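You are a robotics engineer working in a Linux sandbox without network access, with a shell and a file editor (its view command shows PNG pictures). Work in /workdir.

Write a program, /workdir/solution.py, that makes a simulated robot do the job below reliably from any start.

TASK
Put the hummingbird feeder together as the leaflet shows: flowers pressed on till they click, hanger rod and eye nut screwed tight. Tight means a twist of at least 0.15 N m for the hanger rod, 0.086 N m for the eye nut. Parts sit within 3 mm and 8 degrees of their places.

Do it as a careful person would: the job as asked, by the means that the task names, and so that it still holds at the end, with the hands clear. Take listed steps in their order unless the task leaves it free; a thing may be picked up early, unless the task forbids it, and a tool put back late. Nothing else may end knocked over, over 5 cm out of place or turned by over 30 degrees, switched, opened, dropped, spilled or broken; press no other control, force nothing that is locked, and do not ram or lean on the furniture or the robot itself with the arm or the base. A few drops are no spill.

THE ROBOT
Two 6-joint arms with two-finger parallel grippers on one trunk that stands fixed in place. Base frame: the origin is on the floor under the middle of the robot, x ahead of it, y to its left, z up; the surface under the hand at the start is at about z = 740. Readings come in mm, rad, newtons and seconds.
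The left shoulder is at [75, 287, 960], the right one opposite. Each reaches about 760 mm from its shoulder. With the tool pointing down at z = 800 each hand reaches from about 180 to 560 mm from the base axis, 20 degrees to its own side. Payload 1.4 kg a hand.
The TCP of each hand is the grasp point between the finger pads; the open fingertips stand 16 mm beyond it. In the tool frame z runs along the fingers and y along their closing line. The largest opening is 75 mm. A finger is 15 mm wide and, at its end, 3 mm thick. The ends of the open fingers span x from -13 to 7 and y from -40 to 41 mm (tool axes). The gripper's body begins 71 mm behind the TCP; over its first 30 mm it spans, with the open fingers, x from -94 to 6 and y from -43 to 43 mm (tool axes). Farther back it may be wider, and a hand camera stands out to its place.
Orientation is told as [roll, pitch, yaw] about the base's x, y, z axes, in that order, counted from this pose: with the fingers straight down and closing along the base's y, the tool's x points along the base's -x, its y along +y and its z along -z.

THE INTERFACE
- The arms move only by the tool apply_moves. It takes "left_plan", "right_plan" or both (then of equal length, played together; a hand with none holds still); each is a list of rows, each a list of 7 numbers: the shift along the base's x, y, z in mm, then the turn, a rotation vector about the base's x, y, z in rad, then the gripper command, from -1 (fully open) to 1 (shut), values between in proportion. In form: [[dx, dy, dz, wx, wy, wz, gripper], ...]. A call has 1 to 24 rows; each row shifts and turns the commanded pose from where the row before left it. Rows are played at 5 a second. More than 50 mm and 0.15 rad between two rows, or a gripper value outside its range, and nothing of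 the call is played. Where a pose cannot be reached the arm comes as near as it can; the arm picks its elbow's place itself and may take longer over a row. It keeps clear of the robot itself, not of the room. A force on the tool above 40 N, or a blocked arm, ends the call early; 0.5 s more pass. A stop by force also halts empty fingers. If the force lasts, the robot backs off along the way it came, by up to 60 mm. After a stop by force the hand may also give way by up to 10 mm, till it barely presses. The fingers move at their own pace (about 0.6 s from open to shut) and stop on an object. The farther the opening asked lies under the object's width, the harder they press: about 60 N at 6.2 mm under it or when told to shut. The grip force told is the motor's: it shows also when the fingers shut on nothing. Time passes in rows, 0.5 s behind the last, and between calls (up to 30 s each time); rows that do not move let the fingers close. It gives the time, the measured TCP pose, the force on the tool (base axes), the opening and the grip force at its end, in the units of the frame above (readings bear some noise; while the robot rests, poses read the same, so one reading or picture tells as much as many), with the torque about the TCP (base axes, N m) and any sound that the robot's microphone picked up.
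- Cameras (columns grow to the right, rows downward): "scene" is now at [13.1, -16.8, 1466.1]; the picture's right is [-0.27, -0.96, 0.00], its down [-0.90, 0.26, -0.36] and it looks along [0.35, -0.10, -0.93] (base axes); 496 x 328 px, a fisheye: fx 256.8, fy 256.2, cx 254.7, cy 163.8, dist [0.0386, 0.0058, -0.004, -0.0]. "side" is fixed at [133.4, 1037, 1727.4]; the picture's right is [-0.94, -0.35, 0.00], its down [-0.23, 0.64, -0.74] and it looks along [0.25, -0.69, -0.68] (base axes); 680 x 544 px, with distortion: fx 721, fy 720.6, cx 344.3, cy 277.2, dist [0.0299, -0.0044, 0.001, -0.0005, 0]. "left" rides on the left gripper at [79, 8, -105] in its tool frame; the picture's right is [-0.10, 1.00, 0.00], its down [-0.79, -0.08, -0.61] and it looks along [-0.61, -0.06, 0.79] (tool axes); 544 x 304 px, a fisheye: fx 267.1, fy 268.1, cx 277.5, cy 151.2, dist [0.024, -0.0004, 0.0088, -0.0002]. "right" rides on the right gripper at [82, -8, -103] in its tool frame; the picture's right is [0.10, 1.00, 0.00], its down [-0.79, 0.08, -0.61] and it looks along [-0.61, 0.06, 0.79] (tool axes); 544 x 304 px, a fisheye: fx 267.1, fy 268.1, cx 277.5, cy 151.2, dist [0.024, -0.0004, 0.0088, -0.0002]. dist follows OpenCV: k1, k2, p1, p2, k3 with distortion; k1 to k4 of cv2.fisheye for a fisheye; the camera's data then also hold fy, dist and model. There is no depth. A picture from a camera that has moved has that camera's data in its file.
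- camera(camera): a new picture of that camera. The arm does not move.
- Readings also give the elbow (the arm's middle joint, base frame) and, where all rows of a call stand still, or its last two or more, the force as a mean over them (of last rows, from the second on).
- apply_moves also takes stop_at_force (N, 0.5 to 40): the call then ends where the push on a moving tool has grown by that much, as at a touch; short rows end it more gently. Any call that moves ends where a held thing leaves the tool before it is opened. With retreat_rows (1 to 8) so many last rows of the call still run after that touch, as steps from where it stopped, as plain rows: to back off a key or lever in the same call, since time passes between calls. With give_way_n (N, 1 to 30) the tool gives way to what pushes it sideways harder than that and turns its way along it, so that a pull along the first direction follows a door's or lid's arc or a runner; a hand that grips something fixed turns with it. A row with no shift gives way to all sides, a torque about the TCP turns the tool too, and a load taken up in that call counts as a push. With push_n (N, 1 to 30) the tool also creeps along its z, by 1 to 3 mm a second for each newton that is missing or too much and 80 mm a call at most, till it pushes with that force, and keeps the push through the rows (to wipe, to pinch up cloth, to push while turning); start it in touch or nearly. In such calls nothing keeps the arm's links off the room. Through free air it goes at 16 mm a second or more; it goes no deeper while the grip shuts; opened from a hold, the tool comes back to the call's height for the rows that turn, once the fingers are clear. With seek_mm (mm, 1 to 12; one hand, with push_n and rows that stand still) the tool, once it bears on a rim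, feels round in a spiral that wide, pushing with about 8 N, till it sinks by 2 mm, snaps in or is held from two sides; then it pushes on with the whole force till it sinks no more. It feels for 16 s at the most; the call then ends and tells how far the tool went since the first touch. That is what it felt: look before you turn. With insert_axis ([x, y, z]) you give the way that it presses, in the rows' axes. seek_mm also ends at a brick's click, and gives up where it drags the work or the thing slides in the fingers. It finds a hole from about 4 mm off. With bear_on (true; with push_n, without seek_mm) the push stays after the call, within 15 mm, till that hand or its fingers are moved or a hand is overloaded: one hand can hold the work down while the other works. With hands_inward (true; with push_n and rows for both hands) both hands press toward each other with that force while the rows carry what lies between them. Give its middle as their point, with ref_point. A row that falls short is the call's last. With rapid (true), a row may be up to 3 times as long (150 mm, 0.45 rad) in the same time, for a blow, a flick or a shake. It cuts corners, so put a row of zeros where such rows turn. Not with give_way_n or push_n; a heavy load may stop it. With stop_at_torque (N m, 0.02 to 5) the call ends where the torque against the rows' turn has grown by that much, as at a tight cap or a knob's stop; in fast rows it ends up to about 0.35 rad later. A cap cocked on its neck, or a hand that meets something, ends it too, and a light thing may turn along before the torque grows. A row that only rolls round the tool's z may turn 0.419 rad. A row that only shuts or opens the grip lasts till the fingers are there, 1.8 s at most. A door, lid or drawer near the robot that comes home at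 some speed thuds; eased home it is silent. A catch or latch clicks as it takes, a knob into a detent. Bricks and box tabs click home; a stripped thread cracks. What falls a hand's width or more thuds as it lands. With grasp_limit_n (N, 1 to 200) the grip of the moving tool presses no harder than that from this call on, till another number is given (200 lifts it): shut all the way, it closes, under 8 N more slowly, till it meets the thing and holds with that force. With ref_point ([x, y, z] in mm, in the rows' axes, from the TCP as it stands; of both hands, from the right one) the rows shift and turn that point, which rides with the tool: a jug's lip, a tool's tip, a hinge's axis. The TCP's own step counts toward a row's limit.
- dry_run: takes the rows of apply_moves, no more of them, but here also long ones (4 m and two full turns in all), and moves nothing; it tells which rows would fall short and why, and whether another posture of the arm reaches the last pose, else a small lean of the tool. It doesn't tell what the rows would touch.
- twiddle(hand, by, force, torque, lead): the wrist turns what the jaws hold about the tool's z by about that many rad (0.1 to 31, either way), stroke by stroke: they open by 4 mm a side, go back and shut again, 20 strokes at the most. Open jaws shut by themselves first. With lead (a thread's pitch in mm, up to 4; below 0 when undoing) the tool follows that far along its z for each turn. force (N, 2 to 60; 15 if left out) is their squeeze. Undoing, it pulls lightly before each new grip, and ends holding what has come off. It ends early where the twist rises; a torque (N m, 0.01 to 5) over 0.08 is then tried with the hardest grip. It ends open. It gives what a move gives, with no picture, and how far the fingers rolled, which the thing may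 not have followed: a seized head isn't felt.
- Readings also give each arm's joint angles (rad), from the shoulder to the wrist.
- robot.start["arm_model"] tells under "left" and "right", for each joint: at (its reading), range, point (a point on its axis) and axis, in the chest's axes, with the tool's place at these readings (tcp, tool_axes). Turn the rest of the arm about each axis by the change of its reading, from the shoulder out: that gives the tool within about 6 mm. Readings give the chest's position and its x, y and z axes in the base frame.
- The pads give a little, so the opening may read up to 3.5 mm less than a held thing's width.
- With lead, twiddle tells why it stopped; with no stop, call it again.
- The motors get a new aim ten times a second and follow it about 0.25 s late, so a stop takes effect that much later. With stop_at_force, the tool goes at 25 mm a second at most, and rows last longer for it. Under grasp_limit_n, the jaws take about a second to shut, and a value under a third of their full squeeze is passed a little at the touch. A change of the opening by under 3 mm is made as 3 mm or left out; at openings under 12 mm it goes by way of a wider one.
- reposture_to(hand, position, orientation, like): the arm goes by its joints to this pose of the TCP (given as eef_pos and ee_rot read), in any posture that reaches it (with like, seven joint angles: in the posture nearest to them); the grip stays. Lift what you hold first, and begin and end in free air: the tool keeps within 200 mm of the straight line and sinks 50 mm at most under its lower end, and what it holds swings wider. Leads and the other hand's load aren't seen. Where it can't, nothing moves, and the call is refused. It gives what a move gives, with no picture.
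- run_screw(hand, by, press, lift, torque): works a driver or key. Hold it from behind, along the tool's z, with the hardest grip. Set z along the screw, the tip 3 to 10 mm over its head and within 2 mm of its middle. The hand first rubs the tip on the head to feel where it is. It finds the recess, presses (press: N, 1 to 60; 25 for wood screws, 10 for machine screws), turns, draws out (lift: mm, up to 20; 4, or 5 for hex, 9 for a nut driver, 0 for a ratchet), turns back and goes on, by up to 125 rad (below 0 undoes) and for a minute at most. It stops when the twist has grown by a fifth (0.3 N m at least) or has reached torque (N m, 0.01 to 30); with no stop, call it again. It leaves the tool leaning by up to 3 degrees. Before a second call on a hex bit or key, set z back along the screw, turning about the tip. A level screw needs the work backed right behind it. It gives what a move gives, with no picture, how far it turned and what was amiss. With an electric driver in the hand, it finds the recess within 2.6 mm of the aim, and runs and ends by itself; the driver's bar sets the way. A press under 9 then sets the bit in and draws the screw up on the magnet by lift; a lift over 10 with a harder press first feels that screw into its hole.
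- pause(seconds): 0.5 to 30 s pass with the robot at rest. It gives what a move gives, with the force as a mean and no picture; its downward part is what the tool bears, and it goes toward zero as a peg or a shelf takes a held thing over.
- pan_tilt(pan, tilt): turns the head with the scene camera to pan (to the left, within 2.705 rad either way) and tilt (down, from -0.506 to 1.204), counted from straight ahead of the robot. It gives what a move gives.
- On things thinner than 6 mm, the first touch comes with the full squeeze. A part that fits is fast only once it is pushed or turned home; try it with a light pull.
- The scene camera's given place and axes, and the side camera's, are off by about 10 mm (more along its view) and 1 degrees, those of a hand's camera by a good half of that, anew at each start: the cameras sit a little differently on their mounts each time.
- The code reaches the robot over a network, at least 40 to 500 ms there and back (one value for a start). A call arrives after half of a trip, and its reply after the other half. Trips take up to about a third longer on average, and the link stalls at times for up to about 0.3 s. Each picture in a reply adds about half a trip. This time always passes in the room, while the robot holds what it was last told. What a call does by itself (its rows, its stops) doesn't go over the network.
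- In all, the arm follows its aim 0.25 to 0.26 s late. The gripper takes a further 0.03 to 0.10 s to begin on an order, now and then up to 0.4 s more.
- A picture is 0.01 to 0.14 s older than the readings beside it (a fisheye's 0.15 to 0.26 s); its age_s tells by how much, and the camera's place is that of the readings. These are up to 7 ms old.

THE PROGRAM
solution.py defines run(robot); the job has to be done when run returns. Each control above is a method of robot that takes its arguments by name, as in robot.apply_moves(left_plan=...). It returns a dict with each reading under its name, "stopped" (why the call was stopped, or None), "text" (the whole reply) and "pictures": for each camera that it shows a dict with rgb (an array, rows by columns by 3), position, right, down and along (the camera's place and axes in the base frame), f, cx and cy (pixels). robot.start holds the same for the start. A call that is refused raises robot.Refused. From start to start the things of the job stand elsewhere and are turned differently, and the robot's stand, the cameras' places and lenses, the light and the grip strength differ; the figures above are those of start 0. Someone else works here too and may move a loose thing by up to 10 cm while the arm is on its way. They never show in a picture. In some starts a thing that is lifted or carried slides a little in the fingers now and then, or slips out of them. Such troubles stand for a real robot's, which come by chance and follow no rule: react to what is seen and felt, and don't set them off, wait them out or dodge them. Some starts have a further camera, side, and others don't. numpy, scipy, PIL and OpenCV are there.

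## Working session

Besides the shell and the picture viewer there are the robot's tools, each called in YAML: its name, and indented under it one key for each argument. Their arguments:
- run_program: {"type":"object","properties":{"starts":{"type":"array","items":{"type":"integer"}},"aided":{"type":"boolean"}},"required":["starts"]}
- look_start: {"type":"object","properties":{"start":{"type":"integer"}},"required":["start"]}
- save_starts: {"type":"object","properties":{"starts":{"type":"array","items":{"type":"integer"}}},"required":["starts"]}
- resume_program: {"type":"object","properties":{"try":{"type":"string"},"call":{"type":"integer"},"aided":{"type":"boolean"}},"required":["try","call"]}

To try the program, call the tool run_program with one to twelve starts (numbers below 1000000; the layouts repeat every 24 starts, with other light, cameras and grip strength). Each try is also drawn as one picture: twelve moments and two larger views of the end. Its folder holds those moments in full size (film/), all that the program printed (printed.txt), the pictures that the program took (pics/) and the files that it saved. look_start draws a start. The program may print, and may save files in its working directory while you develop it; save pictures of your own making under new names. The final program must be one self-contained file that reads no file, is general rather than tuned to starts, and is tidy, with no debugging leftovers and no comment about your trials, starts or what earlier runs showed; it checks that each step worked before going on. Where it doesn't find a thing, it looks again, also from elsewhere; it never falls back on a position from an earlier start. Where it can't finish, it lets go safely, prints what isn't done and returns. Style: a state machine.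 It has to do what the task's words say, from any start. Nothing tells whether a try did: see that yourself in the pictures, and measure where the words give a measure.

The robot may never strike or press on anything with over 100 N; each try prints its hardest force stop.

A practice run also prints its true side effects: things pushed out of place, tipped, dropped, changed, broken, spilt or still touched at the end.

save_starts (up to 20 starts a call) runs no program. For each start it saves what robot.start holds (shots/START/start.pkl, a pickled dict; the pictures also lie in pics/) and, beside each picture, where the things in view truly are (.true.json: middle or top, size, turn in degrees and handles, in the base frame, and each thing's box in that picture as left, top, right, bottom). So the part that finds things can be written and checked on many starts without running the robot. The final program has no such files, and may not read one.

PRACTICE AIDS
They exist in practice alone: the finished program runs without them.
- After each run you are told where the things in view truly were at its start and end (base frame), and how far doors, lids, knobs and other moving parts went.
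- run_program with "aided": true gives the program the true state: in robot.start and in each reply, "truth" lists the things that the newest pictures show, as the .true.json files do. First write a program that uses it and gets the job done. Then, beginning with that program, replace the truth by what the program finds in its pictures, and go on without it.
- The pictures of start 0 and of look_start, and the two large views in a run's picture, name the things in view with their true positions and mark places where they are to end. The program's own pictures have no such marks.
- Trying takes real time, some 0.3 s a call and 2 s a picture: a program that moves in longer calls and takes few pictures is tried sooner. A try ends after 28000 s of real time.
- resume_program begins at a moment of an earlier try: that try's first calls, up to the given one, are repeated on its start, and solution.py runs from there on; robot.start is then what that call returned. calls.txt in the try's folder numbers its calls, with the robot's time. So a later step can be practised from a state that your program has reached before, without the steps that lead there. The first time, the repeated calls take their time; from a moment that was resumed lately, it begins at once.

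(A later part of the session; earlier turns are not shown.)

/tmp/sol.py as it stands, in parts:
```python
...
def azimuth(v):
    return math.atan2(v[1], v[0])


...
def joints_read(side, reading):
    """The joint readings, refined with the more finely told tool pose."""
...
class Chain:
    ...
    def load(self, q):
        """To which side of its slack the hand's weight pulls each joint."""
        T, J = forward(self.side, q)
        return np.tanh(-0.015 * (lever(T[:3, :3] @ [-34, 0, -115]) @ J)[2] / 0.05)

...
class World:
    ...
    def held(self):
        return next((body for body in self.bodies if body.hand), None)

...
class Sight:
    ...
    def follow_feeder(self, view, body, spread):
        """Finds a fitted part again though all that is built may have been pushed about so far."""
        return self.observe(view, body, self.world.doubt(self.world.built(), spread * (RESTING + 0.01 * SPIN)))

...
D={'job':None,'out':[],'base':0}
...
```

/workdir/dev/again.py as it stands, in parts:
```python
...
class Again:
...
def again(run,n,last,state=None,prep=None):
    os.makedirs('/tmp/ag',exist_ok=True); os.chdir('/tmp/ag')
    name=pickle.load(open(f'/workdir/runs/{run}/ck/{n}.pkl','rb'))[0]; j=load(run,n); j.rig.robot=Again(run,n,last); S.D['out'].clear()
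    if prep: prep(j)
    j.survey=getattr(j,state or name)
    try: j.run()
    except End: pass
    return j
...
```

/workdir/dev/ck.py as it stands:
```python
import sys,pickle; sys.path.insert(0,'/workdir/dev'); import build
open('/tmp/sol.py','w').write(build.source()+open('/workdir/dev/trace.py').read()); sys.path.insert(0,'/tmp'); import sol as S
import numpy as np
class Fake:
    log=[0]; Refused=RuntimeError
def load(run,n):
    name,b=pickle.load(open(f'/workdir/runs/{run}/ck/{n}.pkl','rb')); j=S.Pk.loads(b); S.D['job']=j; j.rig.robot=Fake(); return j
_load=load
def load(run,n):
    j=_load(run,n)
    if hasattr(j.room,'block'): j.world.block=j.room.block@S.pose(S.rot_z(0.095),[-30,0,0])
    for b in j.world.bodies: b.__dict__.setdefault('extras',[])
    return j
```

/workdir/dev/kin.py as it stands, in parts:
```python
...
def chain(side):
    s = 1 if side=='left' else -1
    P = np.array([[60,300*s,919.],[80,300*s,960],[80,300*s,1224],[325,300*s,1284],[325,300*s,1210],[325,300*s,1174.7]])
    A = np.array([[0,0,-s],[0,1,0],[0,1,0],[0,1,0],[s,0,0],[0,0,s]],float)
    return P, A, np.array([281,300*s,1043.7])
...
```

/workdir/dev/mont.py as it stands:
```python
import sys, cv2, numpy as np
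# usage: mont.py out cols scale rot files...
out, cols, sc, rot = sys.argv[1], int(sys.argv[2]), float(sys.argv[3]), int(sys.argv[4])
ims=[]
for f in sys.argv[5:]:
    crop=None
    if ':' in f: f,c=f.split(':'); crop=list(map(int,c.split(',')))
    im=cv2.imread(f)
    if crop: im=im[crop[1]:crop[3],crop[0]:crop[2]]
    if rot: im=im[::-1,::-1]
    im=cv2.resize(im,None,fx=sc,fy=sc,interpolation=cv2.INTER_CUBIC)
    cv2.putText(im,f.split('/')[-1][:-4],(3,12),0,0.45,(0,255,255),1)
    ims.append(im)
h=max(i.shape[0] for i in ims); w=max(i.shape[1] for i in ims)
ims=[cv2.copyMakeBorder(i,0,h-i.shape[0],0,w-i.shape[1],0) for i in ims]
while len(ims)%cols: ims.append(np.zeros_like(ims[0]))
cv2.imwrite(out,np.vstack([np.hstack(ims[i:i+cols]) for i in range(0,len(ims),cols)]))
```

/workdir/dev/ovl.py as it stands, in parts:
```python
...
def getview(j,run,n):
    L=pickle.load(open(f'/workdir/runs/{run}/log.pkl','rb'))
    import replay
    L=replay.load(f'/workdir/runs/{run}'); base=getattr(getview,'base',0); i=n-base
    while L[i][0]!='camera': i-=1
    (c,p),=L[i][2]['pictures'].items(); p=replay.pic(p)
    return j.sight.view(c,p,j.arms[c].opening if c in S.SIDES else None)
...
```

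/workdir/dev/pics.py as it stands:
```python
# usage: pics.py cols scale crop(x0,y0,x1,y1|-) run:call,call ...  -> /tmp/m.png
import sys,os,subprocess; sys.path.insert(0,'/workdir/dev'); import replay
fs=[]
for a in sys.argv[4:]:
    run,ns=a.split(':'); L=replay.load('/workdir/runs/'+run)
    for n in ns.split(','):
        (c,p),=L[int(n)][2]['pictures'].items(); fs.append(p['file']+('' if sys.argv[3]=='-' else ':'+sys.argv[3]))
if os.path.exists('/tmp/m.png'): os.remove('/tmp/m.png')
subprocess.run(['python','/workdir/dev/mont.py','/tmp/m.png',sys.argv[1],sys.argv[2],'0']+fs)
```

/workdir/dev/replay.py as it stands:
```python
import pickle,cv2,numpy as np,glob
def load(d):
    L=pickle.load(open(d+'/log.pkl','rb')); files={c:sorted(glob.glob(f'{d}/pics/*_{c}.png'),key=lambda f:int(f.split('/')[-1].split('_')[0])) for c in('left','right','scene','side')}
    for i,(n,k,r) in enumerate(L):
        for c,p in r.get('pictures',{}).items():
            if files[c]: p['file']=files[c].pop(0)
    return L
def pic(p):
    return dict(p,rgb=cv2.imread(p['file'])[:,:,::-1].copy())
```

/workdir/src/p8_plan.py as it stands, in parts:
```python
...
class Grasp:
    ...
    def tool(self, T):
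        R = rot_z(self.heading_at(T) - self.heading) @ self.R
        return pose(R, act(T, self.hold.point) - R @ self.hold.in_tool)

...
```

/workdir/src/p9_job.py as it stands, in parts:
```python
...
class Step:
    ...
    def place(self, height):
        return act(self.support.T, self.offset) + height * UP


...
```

```bash
cd /workdir && awk '$1>=120 && $1<=215' runs/032_start114/trace.txt | cut -c1-220
```

```text
 120   settled [ 1.  -0.2 -0.2 -1.3  0.8 -1.4] 
 121   fingers 0.0 25.5 36.7 
 122   glide [0.1 0.3 6.9]  [-1.2, 0.8, -2.7]
 123   look right 0.1s flow1:0.83/70/0.7 +5  inhand [ 2.3  0.  20.2] [-272.2    2.4 -962.2] 
 123 SET_DOWN flow1 t=191 
 123   berth [ 470 -140] [ 2.5  1.  -9.6]
 125   look right 0.1s flow1:0.79/70/0.7 +6  inhand [ 2.2  0.  20.3] [-263.7    5.8 -964.6] 
 126   settled [ 0.5  0.6 -0.1  2.4 -1.2 -0.7] 
 127   glide [ 0.4  0.5 -1.7]  [-0.7, -0.4, 2.7]
 128   fingers 40.0 39.6 0.1 
 130   look right 0.1s flow1:0.83/92/0.3 +6   
 130 PICK flow1 t=204 right rest None hold [ 0.   0.  17.5] lean 0.00 cant 0.00 cost 0.0 
 132   look right 0.1s flow1:0.80/71/1.0 +4   
 135   look right 0.1s flow1:0.84/79/0.7 +5   
 136   glide [-1.4 -0.3 -0.8]  [0.4, -0.2, 2.5]
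 137   look right 0.1s flow1:0.79/93/0.5 +5   
 138   settled [-0.5  0.1 -0.2  2.4 -2.6  1.4] 
 139   fingers 0.0 25.8 37.3 
 140   glide [-0.6 -0.1  2.7]  [0.3, -0.4, -2.3]
 141   look right 0.1s flow1:0.81/56/0.7 +5  inhand [ 0.8 -0.1 23. ] [   9.3   12.7 -999.9] 
 141 FIT flow1 t=218 
 144   look right 0.6s cove:0.77/58/1.8 flow1:0.82/55/0.6 +3  inhand [ 0.7  0.  23. ] [  12.7    8.9 -999.9] rel 3.18 -1.20 h 28.17 tilt 4 -3
 147   look right 0.1s cove:0.82/53/0.6 flow1:0.75/56/1.8 +3  inhand [ 1.1 -0.1 22.1] [  70.4   25.9 -997.2] rel -1.62 -2.17 h 20.49 tilt -13 -53
 156   settled [  0.6   1.    2.8 -14.8 -20.1  -1.1] rel 0.23 0.24 h 15.58 tilt 20 -15
 157   dip rel 0.00 0.24 h 14.35 tilt 21 -14 [-1.1, 0.0, 1.9]
 158   look right 0.1s cove:0.77/62/1.0 flow1:0.75/54/1.1 +2  inhand [ 1.4 -0.1 21.5] [  81.6   31.8 -996.2] rel -0.16 0.29 h 15.02 tilt 14 -26
 159   glide [-0.8 -1.1 -2.9] rel 0.84 1.38 h 22.93 tilt -1 -14 [-3.9, -6.3, -0.1]
 160   look right 0.1s cove:0.86/46/1.7 flow1:0.82/51/1.5 +2  inhand [ 1.2  0.  22.4] [  10.4   19.2 -999.8] rel 1.39 1.14 h 21.52 tilt 11 57
 168   settled [  -0.5   -0.6   -1.3   -4.2   -9.5 -160.7] rel 1.34 1.04 h 19.67 tilt 10 -3
 169   dip rel -0.43 -2.17 h 9.79 tilt 22 14 [-1.7, -2.7, 0.9]
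 170   glide [ 0.3 -0.7  0.2] rel -0.59 -1.57 h 7.35 tilt -4 4 [3.8, 6.2, 1.1]
 170 PRESS flow1 t=261 
 171   push 10 rel -1.37 -1.85 h 5.53 tilt -4 4 [1.8, 2.0, 8.5]
 172   push 16 rel -2.17 -1.69 h 4.84 tilt -2 4 [3.3, 2.9, 16.0]
 173   push 22 rel -3.76 -0.81 h 4.37 tilt -1 4 [2.6, 1.8, 19.1]
 174   push 28 rel -5.56 -1.48 h 2.43 tilt 5 9 [2.0, 1.9, 25.1]
 175 TROUBLE Trouble('the flower does not click')
 175 RECOVER flow1 t=269 
 177   fingers 40.0 39.8 0.0 rel -2.59 -0.29 h 7.17 tilt -5 6
 178   glide [-1.7  2.4  2. ] rel -2.59 -0.29 h 7.17 tilt -5 6 [0.0, 0.5, -2.1]
 179   look right 0.0s  +1   rel -3.04 0.24 h 7.27 tilt -5 5
 179 REGRIP flow1 t=275 
 182   look right 0.1s cove:0.52/29/4.5 flow1:0.65/71/5.5X +1   rel -2.85 0.41 h 7.26 tilt -5 4
 185   look right 0.1s cove:0.74/51/2.7 flow1:0.20/81/2.4X +1   rel -2.82 0.48 h 7.24 tilt -5 5
 186   glide [1.7 0.5 1.8] rel -2.82 0.48 h 7.24 tilt -5 5 [-1.6, -2.3, 1.3]
 187   look right 0.1s cove:0.70/51/3.4 flow1:0.26/94/4.2X +1   rel -2.82 0.50 h 7.30 tilt -5 5
 188   settled [ -0.5  -0.5   1.    2.9  -5.2 -19. ] rel -2.82 0.50 h 7.30 tilt -5 5
 189   fingers 0.0 25.5 37.4 rel -2.82 0.50 h 7.30 tilt -5 5
 189 PRESS flow1 t=288 
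 190   push 10 rel -3.73 0.47 h 5.35 tilt -3 6 [2.2, 1.1, 7.2]
 191   push 16 rel -4.84 0.79 h 4.13 tilt 0 6 [0.4, -0.9, 14.1]
 192   push 22 rel -5.50 1.25 h 3.19 tilt 2 5 [2.1, 0.3, 20.4]
 193   push 28 rel -7.27 0.66 h 1.26 tilt 7 10 [0.5, -0.8, 25.2]
 194 TROUBLE Trouble('the flower does not click')
 194 RECOVER flow1 t=296 
 196   fingers 40.0 39.6 0.0 rel -5.32 1.74 h 5.29 tilt 2 5
 197   glide [-0.5  3.1  1.9] rel -5.32 1.74 h 5.29 tilt 2 5 [0.4, -0.3, -2.2]
 198   look right 0.0s  +0   rel -5.32 1.74 h 5.29 tilt 2 5
 198 REGRIP flow1 t=301 
 200   look right 0.1s cove:0.65/53/1.2 flow1:0.12/57/3.1X +1   rel -5.30 1.66 h 5.07 tilt 2 6
 203   look right 0.1s cove:0.64/45/1.3 flow1:0.19/60/2.0X +1   rel -5.27 1.66 h 5.05 tilt 2 5
 204   glide [1.2 0.4 0.3] rel -5.27 1.66 h 5.05 tilt 2 5 [0.2, -0.3, 2.1]
 205   look right 0.1s cove:0.63/52/1.9 flow1:0.19/84/2.3X +1   rel -5.26 1.68 h 4.99 tilt 2 5
 206   settled [-0.2 -1.   0.4 -7.9  2.3 -0.2] rel -5.26 1.68 h 4.99 tilt 2 5
 207   fingers 0.0 25.3 36.6 rel -5.26 1.68 h 4.99 tilt 2 5
 207 PRESS flow1 t=312 
 208   push 10 rel -6.00 1.08 h 3.63 tilt 4 8 [-1.1, -1.3, 7.7]
 209   push 16 rel -6.89 1.27 h 2.35 tilt 6 9 [-0.5, -1.9, 12.9]
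 210   push 22 rel -7.97 1.65 h 1.25 tilt 9 9 [-0.1, -1.0, 19.4]
 211   push 28 rel -10.20 0.80 h -0.97 tilt 15 14 [1.1, 1.3, 24.9]
 212 TROUBLE Trouble('the flower does not click')
 212 RECOVER flow1 t=320 
 214   fingers 40.0 40.2 0.0 rel -7.08 2.25 h 3.37 tilt 6 7
 215   glide [0.  3.8 2.4] rel -7.08 2.25 h 3.37 tilt 6 7 [-0.3, -0.2, -2.8]
```

```bash
cd /workdir && cat src/p2_vision.py
```

```text
# ---------------------------------------------------------------- pictures

TABLE, RED, GREEN, YELLOW, BRASS, WHITE, WOOD, BLACK, THIN_BRASS = range(9)
# Mean and spread of log(R / G), log(G / B) and log(G), each relative to the table's colour.
COLOURS = np.float32([
    [[0.0, 0.0, -0.05], [0.12, 0.07, 0.35]], [[1.5, 0.0, -1.1], [0.4, 0.17, 0.5]],
    [[-0.1, 0.33, -0.65], [0.2, 0.11, 0.45]], [[0.62, 1.15, 0.0], [0.15, 0.35, 0.4]],
    [[0.68, 1.0, -0.5], [0.22, 0.35, 0.55]], [[0.45, 0.0, 0.2], [0.11, 0.08, 0.3]],
    [[0.75, 0.35, -0.25], [0.12, 0.1, 0.35]], [[0.38, 0.0, -1.15], [0.16, 0.12, 0.4]],
    [[0.26, 0.33, -0.25], [0.12, 0.14, 0.4]]])


def sample(image, uv):
    """Bilinear values of an image at an array of pixel positions."""
    flat = np.float32(uv).reshape(-1, 2)
    padded = np.pad(flat, ((0, 1000 - len(flat) % 1000), (0, 0))).reshape(-1, 1000, 2)
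    values = cv2.remap(image, padded, None, cv2.INTER_LINEAR, borderMode=cv2.BORDER_REPLICATE)
    return values.reshape(-1, *image.shape[2:])[:len(flat)].reshape(uv.shape[:-1] + image.shape[2:])


class View:
    """A fisheye picture with the likelihood of each colour at each pixel."""

    def __init__(self, picture, table_colour):
        self.focal = np.array([picture["f"], picture.get("fy", picture["f"])])
        self.centre = np.array([picture["cx"], picture["cy"]])
        self.dist = np.array(picture["dist"])[:4]
        self.rgb = np.float32(picture["rgb"])
        self.size = np.array(self.rgb.shape[1::-1])
        smooth = cv2.GaussianBlur(self.rgb, (0, 0), 0.6)
        logs = np.log(smooth + 8)
        some = logs[::4, ::4].reshape(-1, 3)
        teal = some[(some[:, 1] - some[:, 0] > 0.18) & (abs(some[:, 1] - some[:, 2]) < 0.16)
                    & (some[:, 1] > 4.4) & (some[:, 1] < 5.4)]
        self.table_colour = np.median(teal, 0) if len(teal) > 0.12 * len(some) else table_colour
        logs -= self.table_colour
        tint = np.stack([logs[..., 0] - logs[..., 1], logs[..., 1] - logs[..., 2], logs[..., 1]], -1)
        odds = np.stack([-0.5 * (((tint - mean) / spread) ** 2).sum(-1) - np.log(spread.prod())
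                         for mean, spread in COLOURS])
        odds = np.exp(0.6 * (odds - odds.max(0)))
        self.colour = np.float32(odds / odds.sum(0))
        self.colour[BRASS] += self.colour[YELLOW] + self.colour[THIN_BRASS] * np.clip(tint[..., 1] / 0.6, 0, 1)
        self.colour[YELLOW] = self.colour[BRASS]
        self.brightness = tint[..., 2]
        self.glare = np.float32((smooth[..., 1] > 232) & (smooth[..., 2] > 170))
        self.blind = np.zeros(self.rgb.shape[:2], np.float32)
        self.allow_for_sun(smooth, tint)

    def allow_for_sun(self, rgb, tint):
        """Sunlight bleaches the table and the flowers nearly to white, but the petals stay a little short of blue."""
        red, green, blue = np.moveaxis(rgb / np.maximum(np.percentile(rgb[::2, ::2], 99.9, axis=(0, 1)), 238), -1, 0)
        sunny, yellow = self.brightness > 0.38, np.minimum(red, green)
        petals = sunny * (yellow > 0.93) * np.clip((yellow - blue - 0.008) / 0.022, 0, 1)
        table = np.float32(sunny * (1 - petals) * (tint[..., 0] < 0.27) * (abs(tint[..., 1]) < 0.15) * (red < 0.96))
        self.colour[YELLOW] = np.maximum(self.colour[YELLOW], petals * (cv2.blur(table, (121, 121)) > 0.06))
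        self.colour[TABLE] = np.maximum(self.colour[TABLE], table)
        self.colour[WHITE] *= 1 - table

    def bend(self, angle):
        u = angle * angle
        return angle * (1 + u * (self.dist[0] + u * (self.dist[1] + u * (self.dist[2] + u * self.dist[3]))))

    def project(self, points):
        r = np.maximum(np.hypot(points[..., 0], points[..., 1]), 1e-9)
        angle = np.minimum(np.arctan2(r, points[..., 2]), 1.6)
        return points[..., :2] * (self.bend(angle) / r)[..., None] * self.focal + self.centre

    def rays(self, uv):
        m = (uv - self.centre) / self.focal
        r = np.maximum(np.linalg.norm(m, axis=-1), 1e-9)
        angles = np.linspace(0, 1.5, 600)
        angle = np.interp(r, self.bend(angles), angles)
        return np.concatenate([m * (np.sin(angle) / r)[..., None], np.cos(angle)[..., None]], -1)

    def shows(self, uv):
        return ((uv > 3) & (uv < self.size - 4)).all(-1) & (sample(self.blind, uv) < 0.1)

    def slopes(self, points, normals):
        """Pixels that each point moves along its normal for a mm of each camera coordinate."""
        uv = self.project(points)
        return np.stack([((self.project(points + 0.01 * e) - uv) * normals).sum(-1) * 100 for e in np.eye(3)], -1)


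# ---------------------------------------------------------------- shapes

class Lathe:
    """A solid of revolution from its (radius, height) profile, with the outside to the right of the profile.

    One of colour -1 hides what is behind it but has no edges that can be relied on.
    """

    def __init__(self, profile, colour, T=None, flush=-1):
        self.profile, self.colour, self.flush = np.array(profile, float), colour, flush
        self.T = pose() if T is None else T
        self.run = np.diff(self.profile, axis=0)
        self.length = np.linalg.norm(self.run, axis=1)
        self.normal = np.c_[self.run[:, 1], -self.run[:, 0]] / self.length[:, None]
        self.level = (self.normal * self.profile[:-1]).sum(1)
        self.face = np.cumsum(np.r_[0, (self.normal[1:] * self.normal[:-1]).sum(1) < 0.83])
        self.middle = UP * (self.profile[:, 1].min() + self.profile[:, 1].max()) / 2
        self.radius = np.hypot(self.profile[:, 0], self.profile[:, 1] - self.middle[2]).max() + 0.1

    def cast(self, eye, rays):
        """The distance along each ray to the solid, and the face that is hit."""
        depth, face = np.full(len(rays), np.inf), np.zeros(len(rays), int)
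        to_middle = self.middle - eye
        near = to_middle @ to_middle - (rays @ to_middle) ** 2 < self.radius ** 2
        if not near.any():
            return depth, face
        d = rays[near]
        a, b, c, dz = (d[:, :2] ** 2).sum(1)[:, None], (d[:, :2] @ eye[:2])[:, None], eye[:2] @ eye[:2], d[:, 2:]
        nr, nz = self.normal.T
        k = self.level - nz * eye[2]
        A, B, C = nr ** 2 * a - (nz * dz) ** 2, nr ** 2 * b + k * nz * dz, nr ** 2 * c - k * k
        root = np.sqrt(np.maximum(B * B - A * C, 0))
        A = np.where(abs(A) < 1e-12, 1e-12, A)
        best = np.inf
        for t in ((-B - root) / A, (-B + root) / A):
            r = np.sqrt(np.maximum(a * t * t + 2 * b * t + c, 0)) - self.profile[:-1, 0]
            z = eye[2] + dz * t - self.profile[:-1, 1]
            along = r * self.run[:, 0] + z * self.run[:, 1]
            hit = (t > 0) & (abs(r * nr + z * nz) < 1e-3) & (along >= 0) & (along <= self.length ** 2)
            best = np.minimum(best, np.where(hit, t, np.inf))
        depth[near], face[near] = best.min(1), self.face[best.argmin(1)]
        return depth, face

    def edges(self, eye, spacing):
        """Points on the rims and flanks that show as edges from the eye, with tangents and outward normals."""
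        distance, bearing = math.hypot(eye[0], eye[1]), azimuth(eye)
        rows = [np.zeros((0, 6))]
        closed = np.allclose(self.profile[0], self.profile[-1])
        for i, (nr, nz) in enumerate(self.normal):
            if (i or closed) and self.profile[i, 0] > 0.3:
                a = np.linspace(0, 2 * PI, max(8, int(2 * PI * self.profile[i, 0] / spacing)), endpoint=False)
                first, second = (self.normal[j, 0] * distance * np.cos(a - bearing) + self.normal[j, 1] * eye[2]
                                 > self.level[j] for j in (i - 1, i))
                a = a[(first ^ second) | (first & second & (self.normal[i - 1] @ self.normal[i] < 0.83))]
                rows.append(np.c_[np.full((len(a), 5), [i, 0, 0, *unit(self.normal[i - 1] + self.normal[i])]), a])
            rise, count = self.level[i] - nz * eye[2], int(self.length[i] / spacing + 0.5)
            if count and abs(rise) < abs(nr * distance):
                for sign in (-1, 1):
                    a = bearing + sign * math.acos(rise / (nr * distance))
                    rows += [[[i, (k + 0.5) / count, 1, nr, nz, a]] for k in range(count)]
        rows = np.vstack(rows)
        i, cos, sin = rows[:, 0].astype(int), np.cos(rows[:, 5]), np.sin(rows[:, 5])
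        points, flanks, normals = (np.c_[v[:, 0] * cos, v[:, 0] * sin, v[:, 1]] for v in (
            self.profile[i] + self.run[i] * rows[:, 1:2], unit(self.run[i]), rows[:, 3:5]))
        return points, np.where(rows[:, 2:3] > 0, flanks, np.c_[-sin, cos, 0 * cos]), normals


class Box:
    """A solid between two corners, which only hides what is behind it."""

    colour = flush = -1

    def __init__(self, low, high):
        self.corners = np.array([low, high], float)

    def cast(self, eye, rays):
        crossings = (self.corners[:, None] - eye) / np.where(rays == 0, 1e-12, rays)
        near, far = crossings.min(0).max(1), crossings.max(0).min(1)
        return np.where((0 < near) & (near < far), near, np.inf), np.zeros(len(rays), int)

    def distance(self, points):
        outside = np.maximum(self.corners[0] - points, points - self.corners[1])
        return np.linalg.norm(np.maximum(outside, 0), axis=-1) + np.minimum(outside.max(-1), 0)


def cast(solids, rays):
    """Depth, colour and face of the nearest of the (solid, pose in the camera) pairs along each ray."""
    depth, colour, face = np.full(len(rays), np.inf), np.full(len(rays), -1), np.full(len(rays), -1)
    for k, (solid, T) in enumerate(solids):
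        d, f = solid.cast(inv(T)[:3, 3], rays @ T[:3, :3])
        nearer = d < depth
        depth[nearer], colour[nearer] = d[nearer], solid.colour
        face[nearer] = np.where(f[nearer] == solid.flush, 9999, f[nearer] + 20 * k)
    return depth, colour, face


def placed(shape, T):
    return [(lathe, T @ lathe.T) for lathe in shape]


class Outline:
    """Points on the visible edges of a thing, in its own frame, with the colours due on either side."""

    def __init__(self, points, normals, inner, outer, trust):
        self.points, self.normals, self.inner, self.outer, self.trust = points, normals, inner, outer, trust
        golden = np.isin(inner, (YELLOW, BRASS)) & np.isin(outer, (YELLOW, BRASS))
        self.border = (inner != outer) & ~golden

    def only(self, keep):
        return Outline(self.points[keep], self.normals[keep], self.inner[keep], self.outer[keep], self.trust[keep])

    def colour_at(self, images, uv):
        """The likelihood of each point's own colour at its row of pixel positions."""
        values = np.zeros(uv.shape[:-1], np.float32)
        for colour in np.unique(self.inner):
            values[self.inner == colour] = sample(images[colour], uv[self.inner == colour])
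        return values


def outline(view, shape, T, others, spacing):
    """The outline of a shape at pose T in the camera, among other solids that may hide it."""
    own = placed(shape, T)
    rows = []
    for lathe, M in own:
        if lathe.colour >= 0:
            points, tangents, normals = lathe.edges(inv(M)[:3, 3], spacing)
            rows.append(np.c_[act(M, points), tangents @ M[:3, :3].T, normals @ M[:3, :3].T])
    rows = np.vstack(rows)
    rows = rows[view.shows(view.project(rows[:, :3]))]
    lifted = rows[:, :3] + 0.05 * rows[:, 6:]
    rows = rows[cast(own + others, unit(lifted))[0] > np.linalg.norm(lifted, axis=1) - 0.3]
    uv = view.project(rows[:, :3])
    n = unit(view.project(rows[:, :3] + 0.1 * rows[:, 3:6]) - uv)[:, ::-1] * [-1, 1]
    probes = view.rays(np.vstack([uv + k * n for k in (-2.2, -0.25, 0.25, 2.2)]))
    depth, colour, face = (v.reshape(4, -1) for v in cast(own + others, probes))
    clean = (face[0] == face[1]) & (face[2] == face[3])
    thin = (colour[1] != colour[2]) & (colour[0] == colour[3])
    keep = np.where(colour[1] == colour[2], clean & (face[1] != face[2]),
                    thin | (colour[0] == colour[1]) & (colour[3] == colour[2]))
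    flip = depth[1] > depth[2]
    n[flip] *= -1
    inner, outer = np.where(flip, colour[2], colour[1]), np.where(flip, colour[1], colour[2])
    trust = np.where(thin, 0.1, np.where(clean, 1, 0.3))
    return Outline(act(inv(T), rows[:, :3]), n, inner, outer, trust).only(keep & (inner >= 0))


# ---------------------------------------------------------------- fitting outlines to a picture

def find_edges(view, line, uv, reach):
    """How far along its normal the picture's edge lies from each outline point, and how clear it is (0 to 1)."""
    s = np.arange(-int(2 * reach) - 6, int(2 * reach) + 7) * 0.5
    probes = uv[:, None] + line.normals[:, None] * s[:, None]
    along = 0.8 * (line.normals[:, ::-1] * [1, -1])[:, None]
    rgb = sum(sample(view.rgb, probes + k * along) for k in (-1, 0, 1)) / 3
    slope, contrast = np.zeros((2, *probes.shape[:2]))
    slope[:, 2:-2] = np.linalg.norm(rgb[:, 4:] - rgb[:, :-4] + rgb[:, 3:-1] - rgb[:, 1:-3], axis=2) / 3
    shaded_green = 0.5 * sample(view.colour[BLACK], probes) * (line.inner == GREEN)[:, None]
    own = line.colour_at(view.colour, probes) + shaded_green
    inside = np.maximum(own[:, :-6], own[:, 2:-4])
    contrast[:, 3:-3] = np.where(line.border[:, None], inside - own[:, 6:], np.minimum(own[:, :-6], own[:, 6:]))
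    peak = (slope >= np.roll(slope, 1, 1)) & (slope > np.roll(slope, -1, 1)) & (abs(s) <= reach) & (slope > 2.5)
    clear = peak * np.clip(contrast, 0, 1) * slope / (slope + 8)
    i, j = np.arange(len(uv)), np.clip((clear / (1 + (s / reach) ** 2)).argmax(1), 1, len(s) - 2)
    before, top, after = slope[i, j - 1], slope[i, j], slope[i, j + 1]
    offset = s[j] + 0.25 * np.clip((before - after) / np.minimum(before - 2 * top + after, -1e-6), -1, 1)
    return offset, np.where(clear[i, j] > 0.12, clear[i, j], 0)


def edge_jacobian(view, line, T):
    """Pixels that each outline point moves along its normal for a step of the thing."""
    points = act(T, line.points)
    slopes = view.slopes(points, line.normals)
    return np.c_[slopes, np.cross(points - T[:3, 3], slopes)]


def align(view, line, T, covariance):
    """Slides an outline through the two ways in which its picture is least certain.

    Returns the best step, the colour contrast there, and the doubt in pixels that is left.
    """
    line = line.only(line.border)
    line = line.only(slice(None, None, len(line.points) // 120 + 1))
    values, vectors = np.linalg.eigh(covariance)
    root = vectors * np.sqrt(np.maximum(values, 0))
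    _, pixels, ways = np.linalg.svd(edge_jacobian(view, line, T) @ root / math.sqrt(len(line.points) / 2),
                                    full_matrices=False)
    stride = max(1.2, pixels[0] / 8)
    axes = [np.arange(-n, n + 1) * stride / max(p, 1e-6) for p in pixels[:2] for n in [int(3.2 * p / stride)]]
    grid = np.stack(np.meshgrid(*axes), -1).reshape(-1, 2)
    steps = grid @ ways[:2] @ root.T
    points = act(T, line.points)[:, None]
    uv = view.project(points + steps[:, :3] + np.cross(steps[:, 3:], points - T[:3, 3]))
    images = {c: cv2.GaussianBlur(view.colour[c], (0, 0), 0.5 * stride) for c in np.unique(line.inner)}
    n = line.normals[:, None] * max(stride, 1.5)
    inside = np.maximum(line.colour_at(images, uv - n), line.colour_at(images, uv - n / 2))
    contrast = ((inside - line.colour_at(images, uv + 1.3 * n)) * view.shows(uv)).mean(0)
    best = np.argmax(contrast - 0.008 * (grid ** 2).sum(1))
    return steps[best], contrast[best], max(stride, pixels[2])


def overlap(view, shape, T, others, kind):
    """How well a shape covers the patch of its colour in the picture (0 to 1), and how bright that patch is."""
    middle = act(T, kind.middle)
    half = 1.25 * view.focal[0] * kind.span / norm(middle) + 2
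    uv = view.project(middle) + np.stack(np.meshgrid(*[np.linspace(-half, half, 56)] * 2), -1)
    rays = view.rays(uv).reshape(-1, 3)
    depth, colour, _ = (v.reshape(56, 56) for v in cast(placed(shape, T), rays))
    free = view.shows(uv) & (cast(others, rays)[0].reshape(56, 56) >= depth)
    due = cv2.GaussianBlur(np.float32(colour == kind.colour), (0, 0), 0.3 + 20 / half) * free
    free = free * cv2.dilate(np.float32(due > 0.1), np.ones((15, 15), np.uint8)) * (1 - 0.8 * sample(view.glare, uv))
    seen = sample(view.colour[kind.colour], uv)
    shared = np.minimum(due, seen) * free
    return (shared.sum() / max((np.maximum(due, seen) * free).sum(), 1e-6),
            (shared * sample(view.brightness, uv)).sum() / max(shared.sum(), 1e-6))


class Fit:
    """The pose of a thing in a picture, as a step from the expected pose, and the evidence for it."""

    def __init__(self, view, trace, T, covariance):
        self.step, self.score, self.count, self.surprise = np.zeros(6), 0.0, 0, 0.0
        self.line = trace(T)
        if self.line.border.sum() < 10:
            return
        prior = np.linalg.inv(covariance + np.diag([1e-3] * 3 + [1e-8] * 3))
        self.step, _, doubt = align(view, self.line, T, covariance)
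        reaches = [r for r in (7, 5, 3.5) if r < 2 + 2 * doubt] + [2.2, 1.6]
        for reach in reaches:
            now = nudged(T, self.step)
            if reach in (reaches[0], 2.2):
                self.line = trace(now)
            if self.line.border.sum() < 10:
                self.count = self.score = 0
                return
            self.improve(view, now, prior, reach)
        self.surprise = math.sqrt(self.step @ prior @ self.step)

    def improve(self, view, now, prior, reach):
        line = self.line
        uv = view.project(act(now, line.points))
        offset, clear = find_edges(view, line, uv, reach)
        weight = clear * line.trust * np.where(line.border, 1, 0.6 * (reach < 3)) / 0.3 ** 2
        weight *= min(1, 60 / max(1, (line.trust * (clear > 0)).sum()))
        # Three further unknowns take up what all edges share: a swelling and a shift of the picture.
        J = np.c_[edge_jacobian(view, line, now), line.border, line.normals]
        seen = offset + J[:, :6] @ self.step + 0.15 * line.border
        shared = np.diag([0] * 6 + [1 / 0.25 ** 2, 1 / 0.12 ** 2, 1 / 0.12 ** 2])
        x = np.r_[self.step, 0, 0, 0]
        for _ in range(4):
            w = weight / (1 + ((seen - J @ x) / (0.3 * reach)) ** 2)
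            info, pull = (J.T * w) @ J + shared, J.T @ (w * seen)
            x = np.linalg.solve(info + np.pad(prior, (0, 3)), pull)
        self.step = x[:6]
        gain = info[:6, 6:] @ np.linalg.inv(info[6:, 6:])
        self.info, self.pull = info[:6, :6] - gain @ info[6:, :6], pull[:6] - gain @ pull[6:]
        self.matched = (clear > 0) * np.exp(-0.5 * ((seen - J @ x) / 0.8) ** 2)
        counted = np.where(line.border, 1, 0.3) * np.where(self.matched > 0.3, 1, 1 - 0.8 * sample(view.glare, uv))
        self.count, self.score = int(line.border.sum()), float(self.matched @ counted / counted.sum())


# ---------------------------------------------------------------- the fingers as seen by the hand's camera

FINGER = np.array([[-61.23, 3.03, -46.73], [-15.27, -0.04, 3.57], [-3.85, 0.1, 16.57], [6.31, 0.18, 16.7],
                   [7.34, 2.45, 15.97], [7.55, 7.19, -11.59], [8.4, 19.29, -42.97]])


def nominal_mount(side):
    along = unit([-0.609, -0.0594 * SIDES[side], 0.791])
    down = unit(np.cross(along, [-0.097 * SIDES[side], 0.995, 0]))
    return pose(np.array([np.cross(down, along), down, along]).T, [79, 7.6 * SIDES[side], -104.5])


def finger_outline(view, T, opening):
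    """The outline of both fingers, for the tool at pose T in the camera."""
    points, normals = [], []
    for sign in (-1, 1):
        corners = (FINGER + [0, opening / 2, 0]) * [1, sign, 1]
        for a, b, count in zip(corners, corners[1:], (24, 5, 3, 2, 12, 14)):
            points.append(a + np.outer((np.arange(count) + 0.5) / count, b - a))
            run = view.project(act(T, points[-1] + 0.001 * (b - a))) - view.project(act(T, points[-1]))
            normals.append(unit(run)[:, ::-1] * [sign, -sign])
    points, normals = np.vstack(points), np.vstack(normals)
    return Outline(points, normals, np.full(len(points), BLACK), np.full(len(points), -1), np.ones(len(points)))


def hide_hand(view, T, opening):
    """Marks the pixels that the fingers and the gripper's body cover."""
    corners = np.vstack([FINGER, [[9, 26, -52], [12, 33, -72], [-90, 33, -72], [-90, 3, -72]]])
    finger = np.vstack([np.linspace(a, b, 6) for a, b in zip(corners, np.roll(corners, -1, 0))]) + [0, opening / 2, 0]
    body = np.vstack([np.linspace([10, -75, -62], [10, 75, -62], 12), np.linspace([10, 75, -110], [10, -75, -110], 12)])
    for polygon in (finger, finger * [1, -1, 1], body):
        cv2.fillPoly(view.blind, [np.int32(view.project(act(T, polygon)).round())], 1)
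    view.blind = cv2.dilate(view.blind, np.ones((7, 7), np.uint8))
```

```bash
cd /workdir && cat > /tmp/a.py <<'E'
import sys; sys.path.insert(0,'/workdir/dev')
from again import *
import replay
np.set_printoptions(precision=3,suppress=True,linewidth=200)
old=Again.step
def step(s):
    r=old(s); j=S.D['job']
    q=S.joints_read('right',r); b=j.world.held()
    if b:
        T=j.arm.chain.tool(q)@b.T
        print(s.i,s.L[s.i][0][:6],q,(T[:3,3]-j.step.place(0)).round(1),r['right_force'], 'cover yaw %.3f'%S.azimuth(j.step.support.T[:3,0]))
    return r
Again.step=step
j=again('032_start114',141,176)
print(j.step.place(0), j.dish.T[:3,3])
E
python /tmp/a.py
```

```text
142 apply_ [ 0.627  0.922  1.041  1.128  1.54  -0.302] [ 83.1 -99.9  36.2] [-0.5, -1.1, 0.7] cover yaw 0.083
143 apply_ [ 0.952  0.942  1.028  1.119  1.534 -0.651] [ 1.7 -2.  27.2] [-0.5, -1.4, 1.4] cover yaw 0.083Traceback (most recent call last):
  File "/tmp/a.py", line 14, in <module>
    j=again('032_start114',141,176)
  File "/workdir/dev/again.py", line 33, in again
    try: j.run()
         ~~~~~^^
  File "/tmp/sol.py", line 1949, in run
    state = state()
  File "/tmp/sol.py", line 2523, in f
    try: return old(self)
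                ~~~^^^^^^
  File "/tmp/sol.py", line 2149, in fit
    self.sighted(body, *step.guides)
    ~~~~~~~~~~~~^^^^^^^^^^^^^^^^^^^^
  File "/tmp/sol.py", line 2439, in sighted
    seen = self.look(body, *guides)
  File "/tmp/sol.py", line 2425, in look
    return self.study(self.rig.picture(self.arm.side), first, any_rest)
                      ~~~~~~~~~~~~~~~~^^^^^^^^^^^^^^^
  File "/tmp/sol.py", line 1544, in picture
    picture = self.robot.camera(camera=name)["pictures"][name]
              ~~~~~~~~~~~~~~~~~^^^^^^^^^^^^^
  File "/workdir/dev/again.py", line 20, in camera
    r=s.step(); return dict(r,pictures={k:replay.pic(p) for k,p in r['pictures'].items()})
  File "/tmp/a.py", line 8, in step
    q=S.joints_read('right',r); b=j.world.held()
  File "/tmp/sol.py", line 193, in joints_read
    q = np.array(reading[side + "_joint angles"])[[0, 1, 3, 4, 5, 6]]
                 ~~~~~~~^^^^^^^^^^^^^^^^^^^^^^^^
KeyError: 'right_joint angles'
```

```bash
cd /workdir && python dev/pics.py 3 2 150,100,400,304 032_start114:144,147,158,160,179,182 && echo ok
```

```text
ok
```

```bash
cd /workdir && sed -i "s/    q=S.joints_read('right',r); b=j.world.held()/    if s.L[s.i][0]=='camera': print(s.i,'camera'); return r\n    q=S.joints_read('right',r); b=j.world.held()/" /tmp/a.py && python /tmp/a.py
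```

```text
142 apply_ [ 0.627  0.922  1.041  1.128  1.54  -0.302] [ 83.1 -99.9  36.2] [-0.5, -1.1, 0.7] cover yaw 0.083
143 apply_ [ 0.952  0.942  1.028  1.119  1.534 -0.651] [ 1.7 -2.  27.2] [-0.5, -1.4, 1.4] cover yaw 0.083
144 camera
145 apply_ [ 0.96   0.941  1.031  1.119  1.538 -0.647] [ 0.4  0.  28.2] [4.3, 5.0, -0.3] cover yaw 0.088
146 apply_ [ 0.962  0.943  1.063  1.091  1.543 -0.642] [-1.8 -1.9 19.2] [-0.6, -0.6, 1.4] cover yaw 0.088
147 camera
148 apply_ [ 0.961  1.027  0.926  1.193  1.542 -0.645] [-0.4 -0.9 16.9] [-5.0, -5.6, 0.3] cover yaw 0.088
149 apply_ [ 0.961  1.028  0.919  1.195  1.539 -0.684] [ 2.3  1.  18.5] [0.0, -0.7, 0.4] cover yaw 0.088
150 apply_ [ 0.958  1.028  0.919  1.195  1.531 -0.67 ] [ 1.4  1.  18.3] [0.8, 0.4, 0.0] cover yaw 0.088
151 apply_ [ 0.958  1.028  0.915  1.199  1.533 -0.663] [ 1.1  1.4 19.4] [-2.6, -4.7, -0.7] cover yaw 0.088
152 apply_ [ 0.958  1.027  0.916  1.199  1.533 -0.67 ] [ 1.5  1.1 19.6] [-3.5, -3.5, -1.2] cover yaw 0.088
153 apply_ [ 0.958  1.028  0.916  1.197  1.531 -0.677] [ 1.5  1.8 19. ] [0.1, 0.3, -0.1] cover yaw 0.088
154 apply_ [ 0.957  1.027  0.912  1.199  1.532 -0.663] [ 1.9  1.5 20.2] [-2.2, -4.1, -0.5] cover yaw 0.088
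155 apply_ [ 0.957  1.044  0.911  1.199  1.538 -0.646] [ 0.5 -0.6 13.5] [-0.8, -2.3, 0.2] cover yaw 0.088
156 apply_ [ 0.956  1.036  0.909  1.201  1.538 -0.647] [ 0.6  0.8 17.3] [0.2, 0.9, -3.3] cover yaw 0.088
157 apply_ [ 0.959  1.041  0.911  1.197  1.538 -0.648] [-0.6  0.7 12.9] [-1.1, 0.0, 1.9] cover yaw 0.088
158 camera
159 apply_ [ 0.966  1.047  0.871  1.234  1.556 -0.634] [-0.2  1.4 22.6] [-3.9, -6.3, -0.1] cover yaw 0.089
160 camera
161 apply_ [ 0.965  0.942  1.052  1.096  1.546 -0.709] [ 2.3  0.1 22.9] [4.3, 5.6, 0.0] cover yaw 0.090
162 apply_ [ 0.964  0.946  1.059  1.094  1.522 -0.775] [ 0.1 -0.5 17.8] [-3.4, -4.3, -0.5] cover yaw 0.090
163 apply_ [ 0.965  0.947  1.056  1.094  1.518 -0.801] [ 1.1  1.  19.1] [0.3, 0.2, 0.1] cover yaw 0.090
164 apply_ [ 0.964  0.948  1.056  1.095  1.522 -0.792] [ 1.3  0.4 19.2] [-1.2, -2.5, -0.5] cover yaw 0.090
165 apply_ [ 0.964  0.948  1.056  1.094  1.521 -0.794] [ 1.   1.4 19.4] [-0.1, 0.6, -0.2] cover yaw 0.090
166 apply_ [ 0.965  0.948  1.056  1.096  1.522 -0.782] [ 0.4  0.8 19.6] [-0.8, -2.6, -1.4] cover yaw 0.090
167 apply_ [ 0.966  0.948  1.056  1.096  1.527 -0.786] [ 1.   0.7 19.7] [-0.8, -0.3, -0.2] cover yaw 0.090
168 apply_ [ 0.965  0.947  1.056  1.095  1.525 -0.801] [ 1.2  1.3 19.6] [-0.6, -0.4, -0.6] cover yaw 0.090
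169 apply_ [ 0.965  0.969  1.059  1.093  1.524 -0.801] [-0.5 -2.   9.7] [-1.7, -2.7, 0.9] cover yaw 0.090
170 apply_ [ 0.957  0.959  1.079  1.053  1.54  -0.656] [ 1.5 -2.3  9.1] [3.8, 6.2, 1.1] cover yaw 0.090
171 apply_ [ 0.962  0.959  1.087  1.046  1.535 -0.656] [-3.4 -0.4  5.4] [1.8, 2.0, 8.5] cover yaw 0.090
172 apply_ [ 0.963  0.96   1.089  1.044  1.532 -0.656] [-2.8 -1.4  4.4] [3.3, 2.9, 16.0] cover yaw 0.090
173 apply_ [ 0.967  0.963  1.089  1.045  1.531 -0.655] [-4.  -1.2  3.6] [2.6, 1.8, 19.1] cover yaw 0.090
174 apply_ [ 0.969  0.967  1.092  1.047  1.529 -0.654] [-5.8 -1.8  2. ] [2.0, 1.9, 25.1] cover yaw 0.090
175 apply_ [ 0.964  0.96   1.079  1.055  1.539 -0.656] [-0.5 -1.1  8.6] [1.0, 1.1, 4.3] cover yaw 0.090
Trouble: the flower does not click.
176 apply_ [ 0.963  0.96   1.079  1.057  1.541 -0.656] [-2.3 -0.5  7.2] [0.1, 0.6, 1.7] cover yaw 0.090
[341.905  51.711 775.601] [298.191  47.782 739.962]
```

View /tmp/m.png

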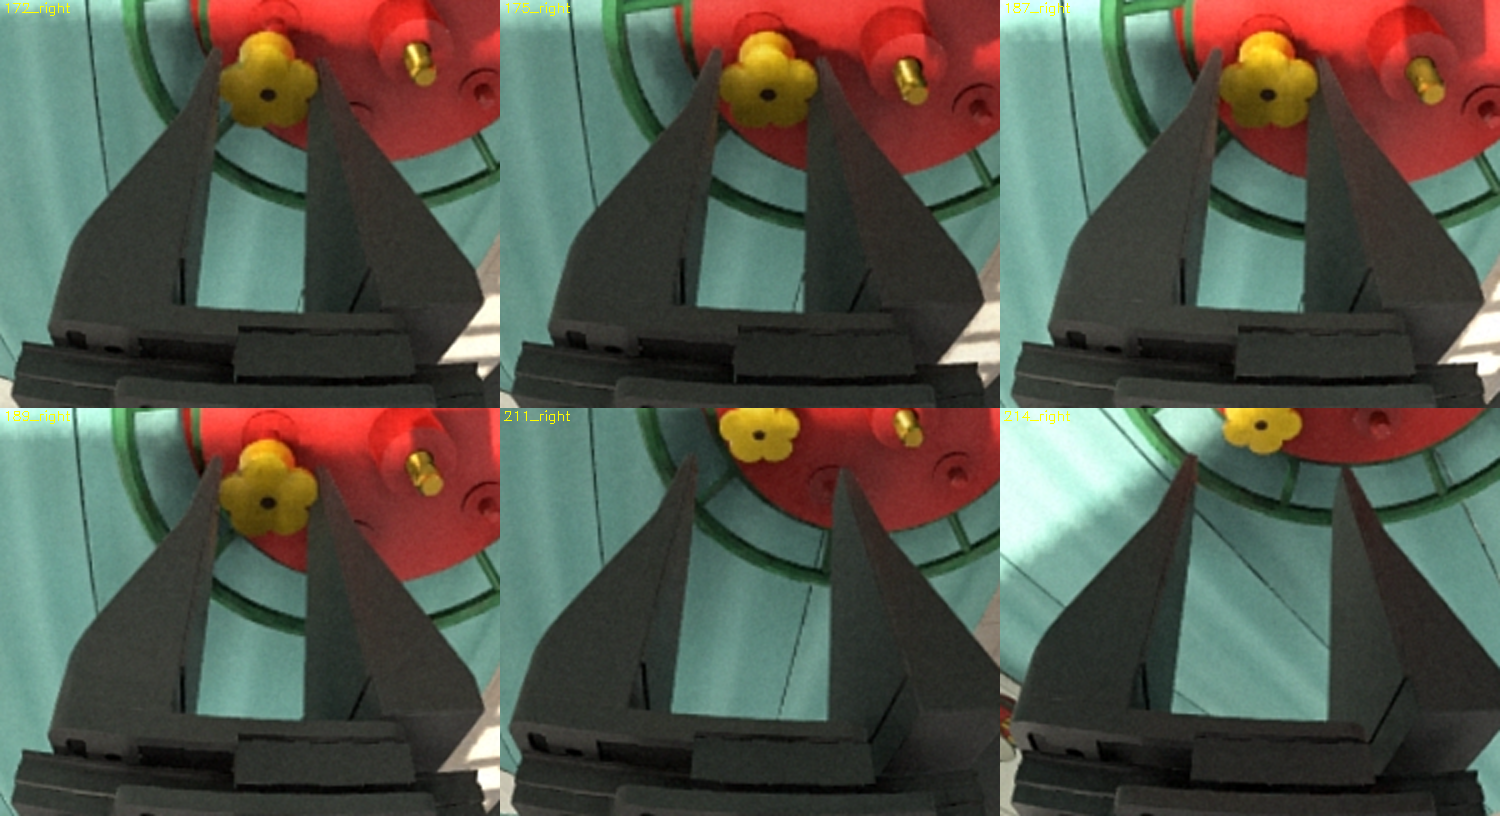

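```bash
cd /workdir && python dev/pics.py 2 3 150,20,420,200 032_start114:179,182,185,187 && echo ok
```

```text
ok
```

View /tmp/m.png

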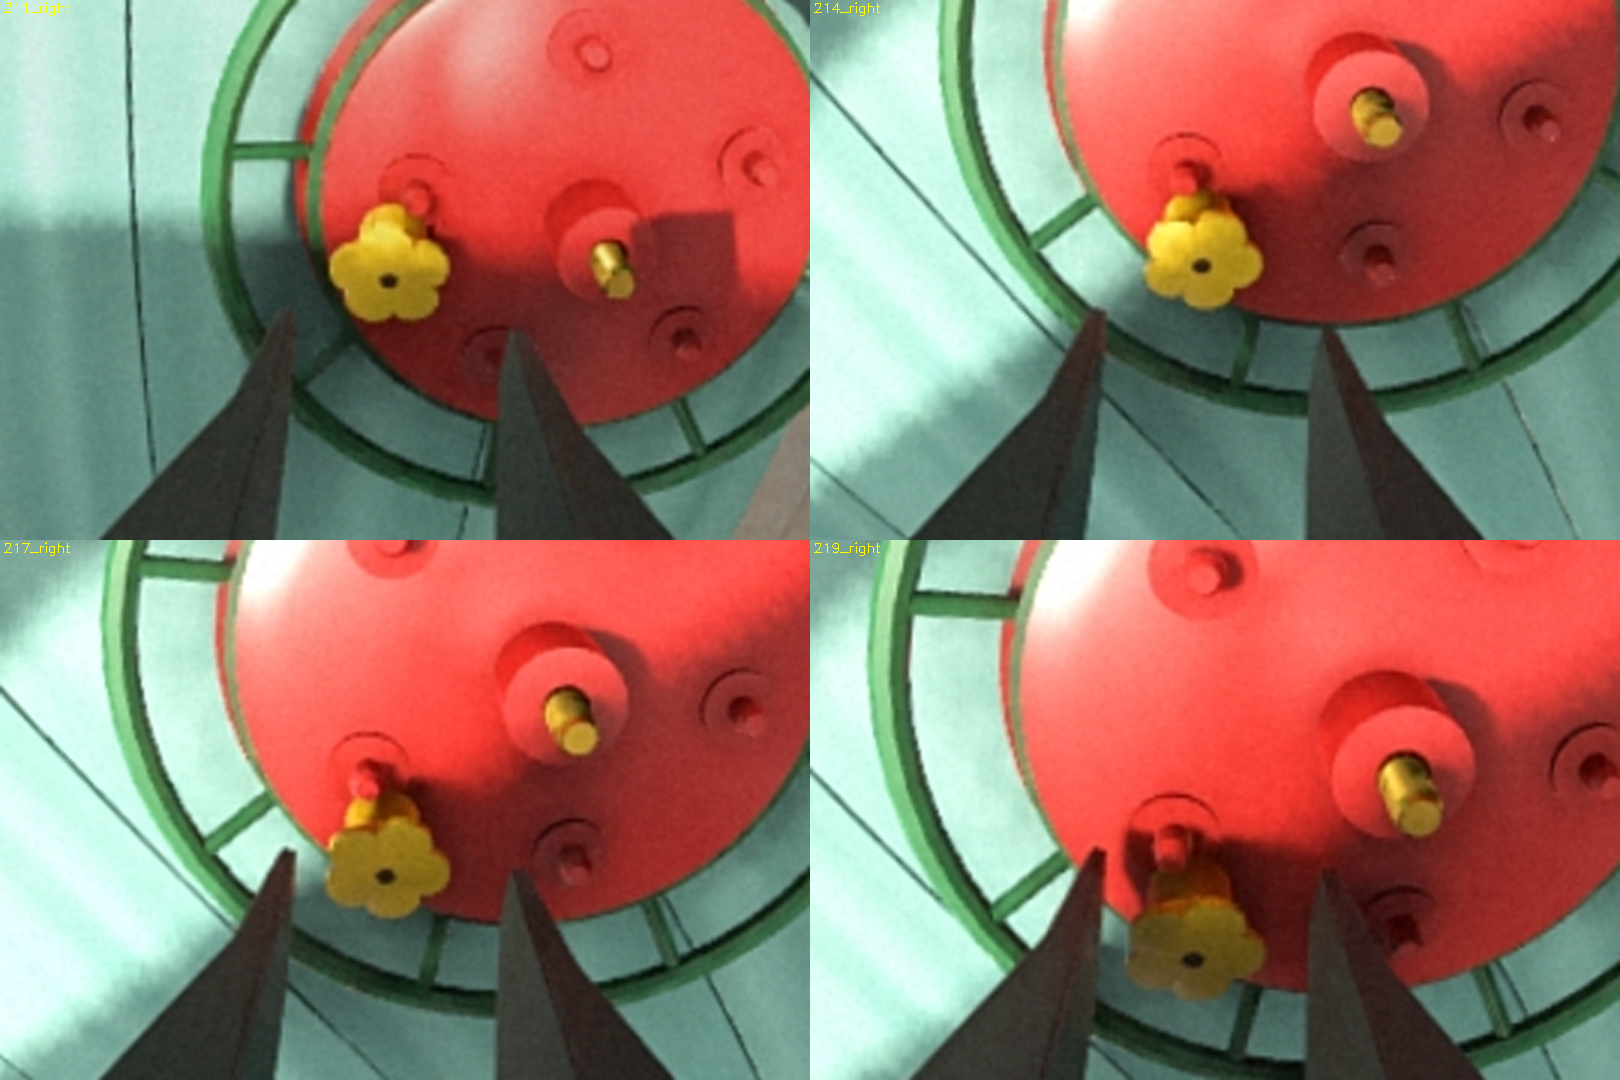

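```bash
cd /workdir && cat > /tmp/a.py <<'E'
import sys; sys.path.insert(0,'/workdir/dev')
from ovl import *
run='032_start114'
for n in (179,189):
    j=load(run,n); v=getview(j,run,n); c=j.world.bodies[2]
    a=S.azimuth(c.T[:3,0]); c.turn_known=False
    print(n,j.sight.follow_feeder(v,c,3),c.turn_known,a,S.azimuth(c.T[:3,0]),c.T[:3,3])
E
python /tmp/a.py
```

```text
179 True True 0.09030090393565167 -0.0696315773696765 [292.9  42.9 775.9]
189 True True 0.08290619822306046 -0.054712145171593424 [292.4  40.4 775.8]
```

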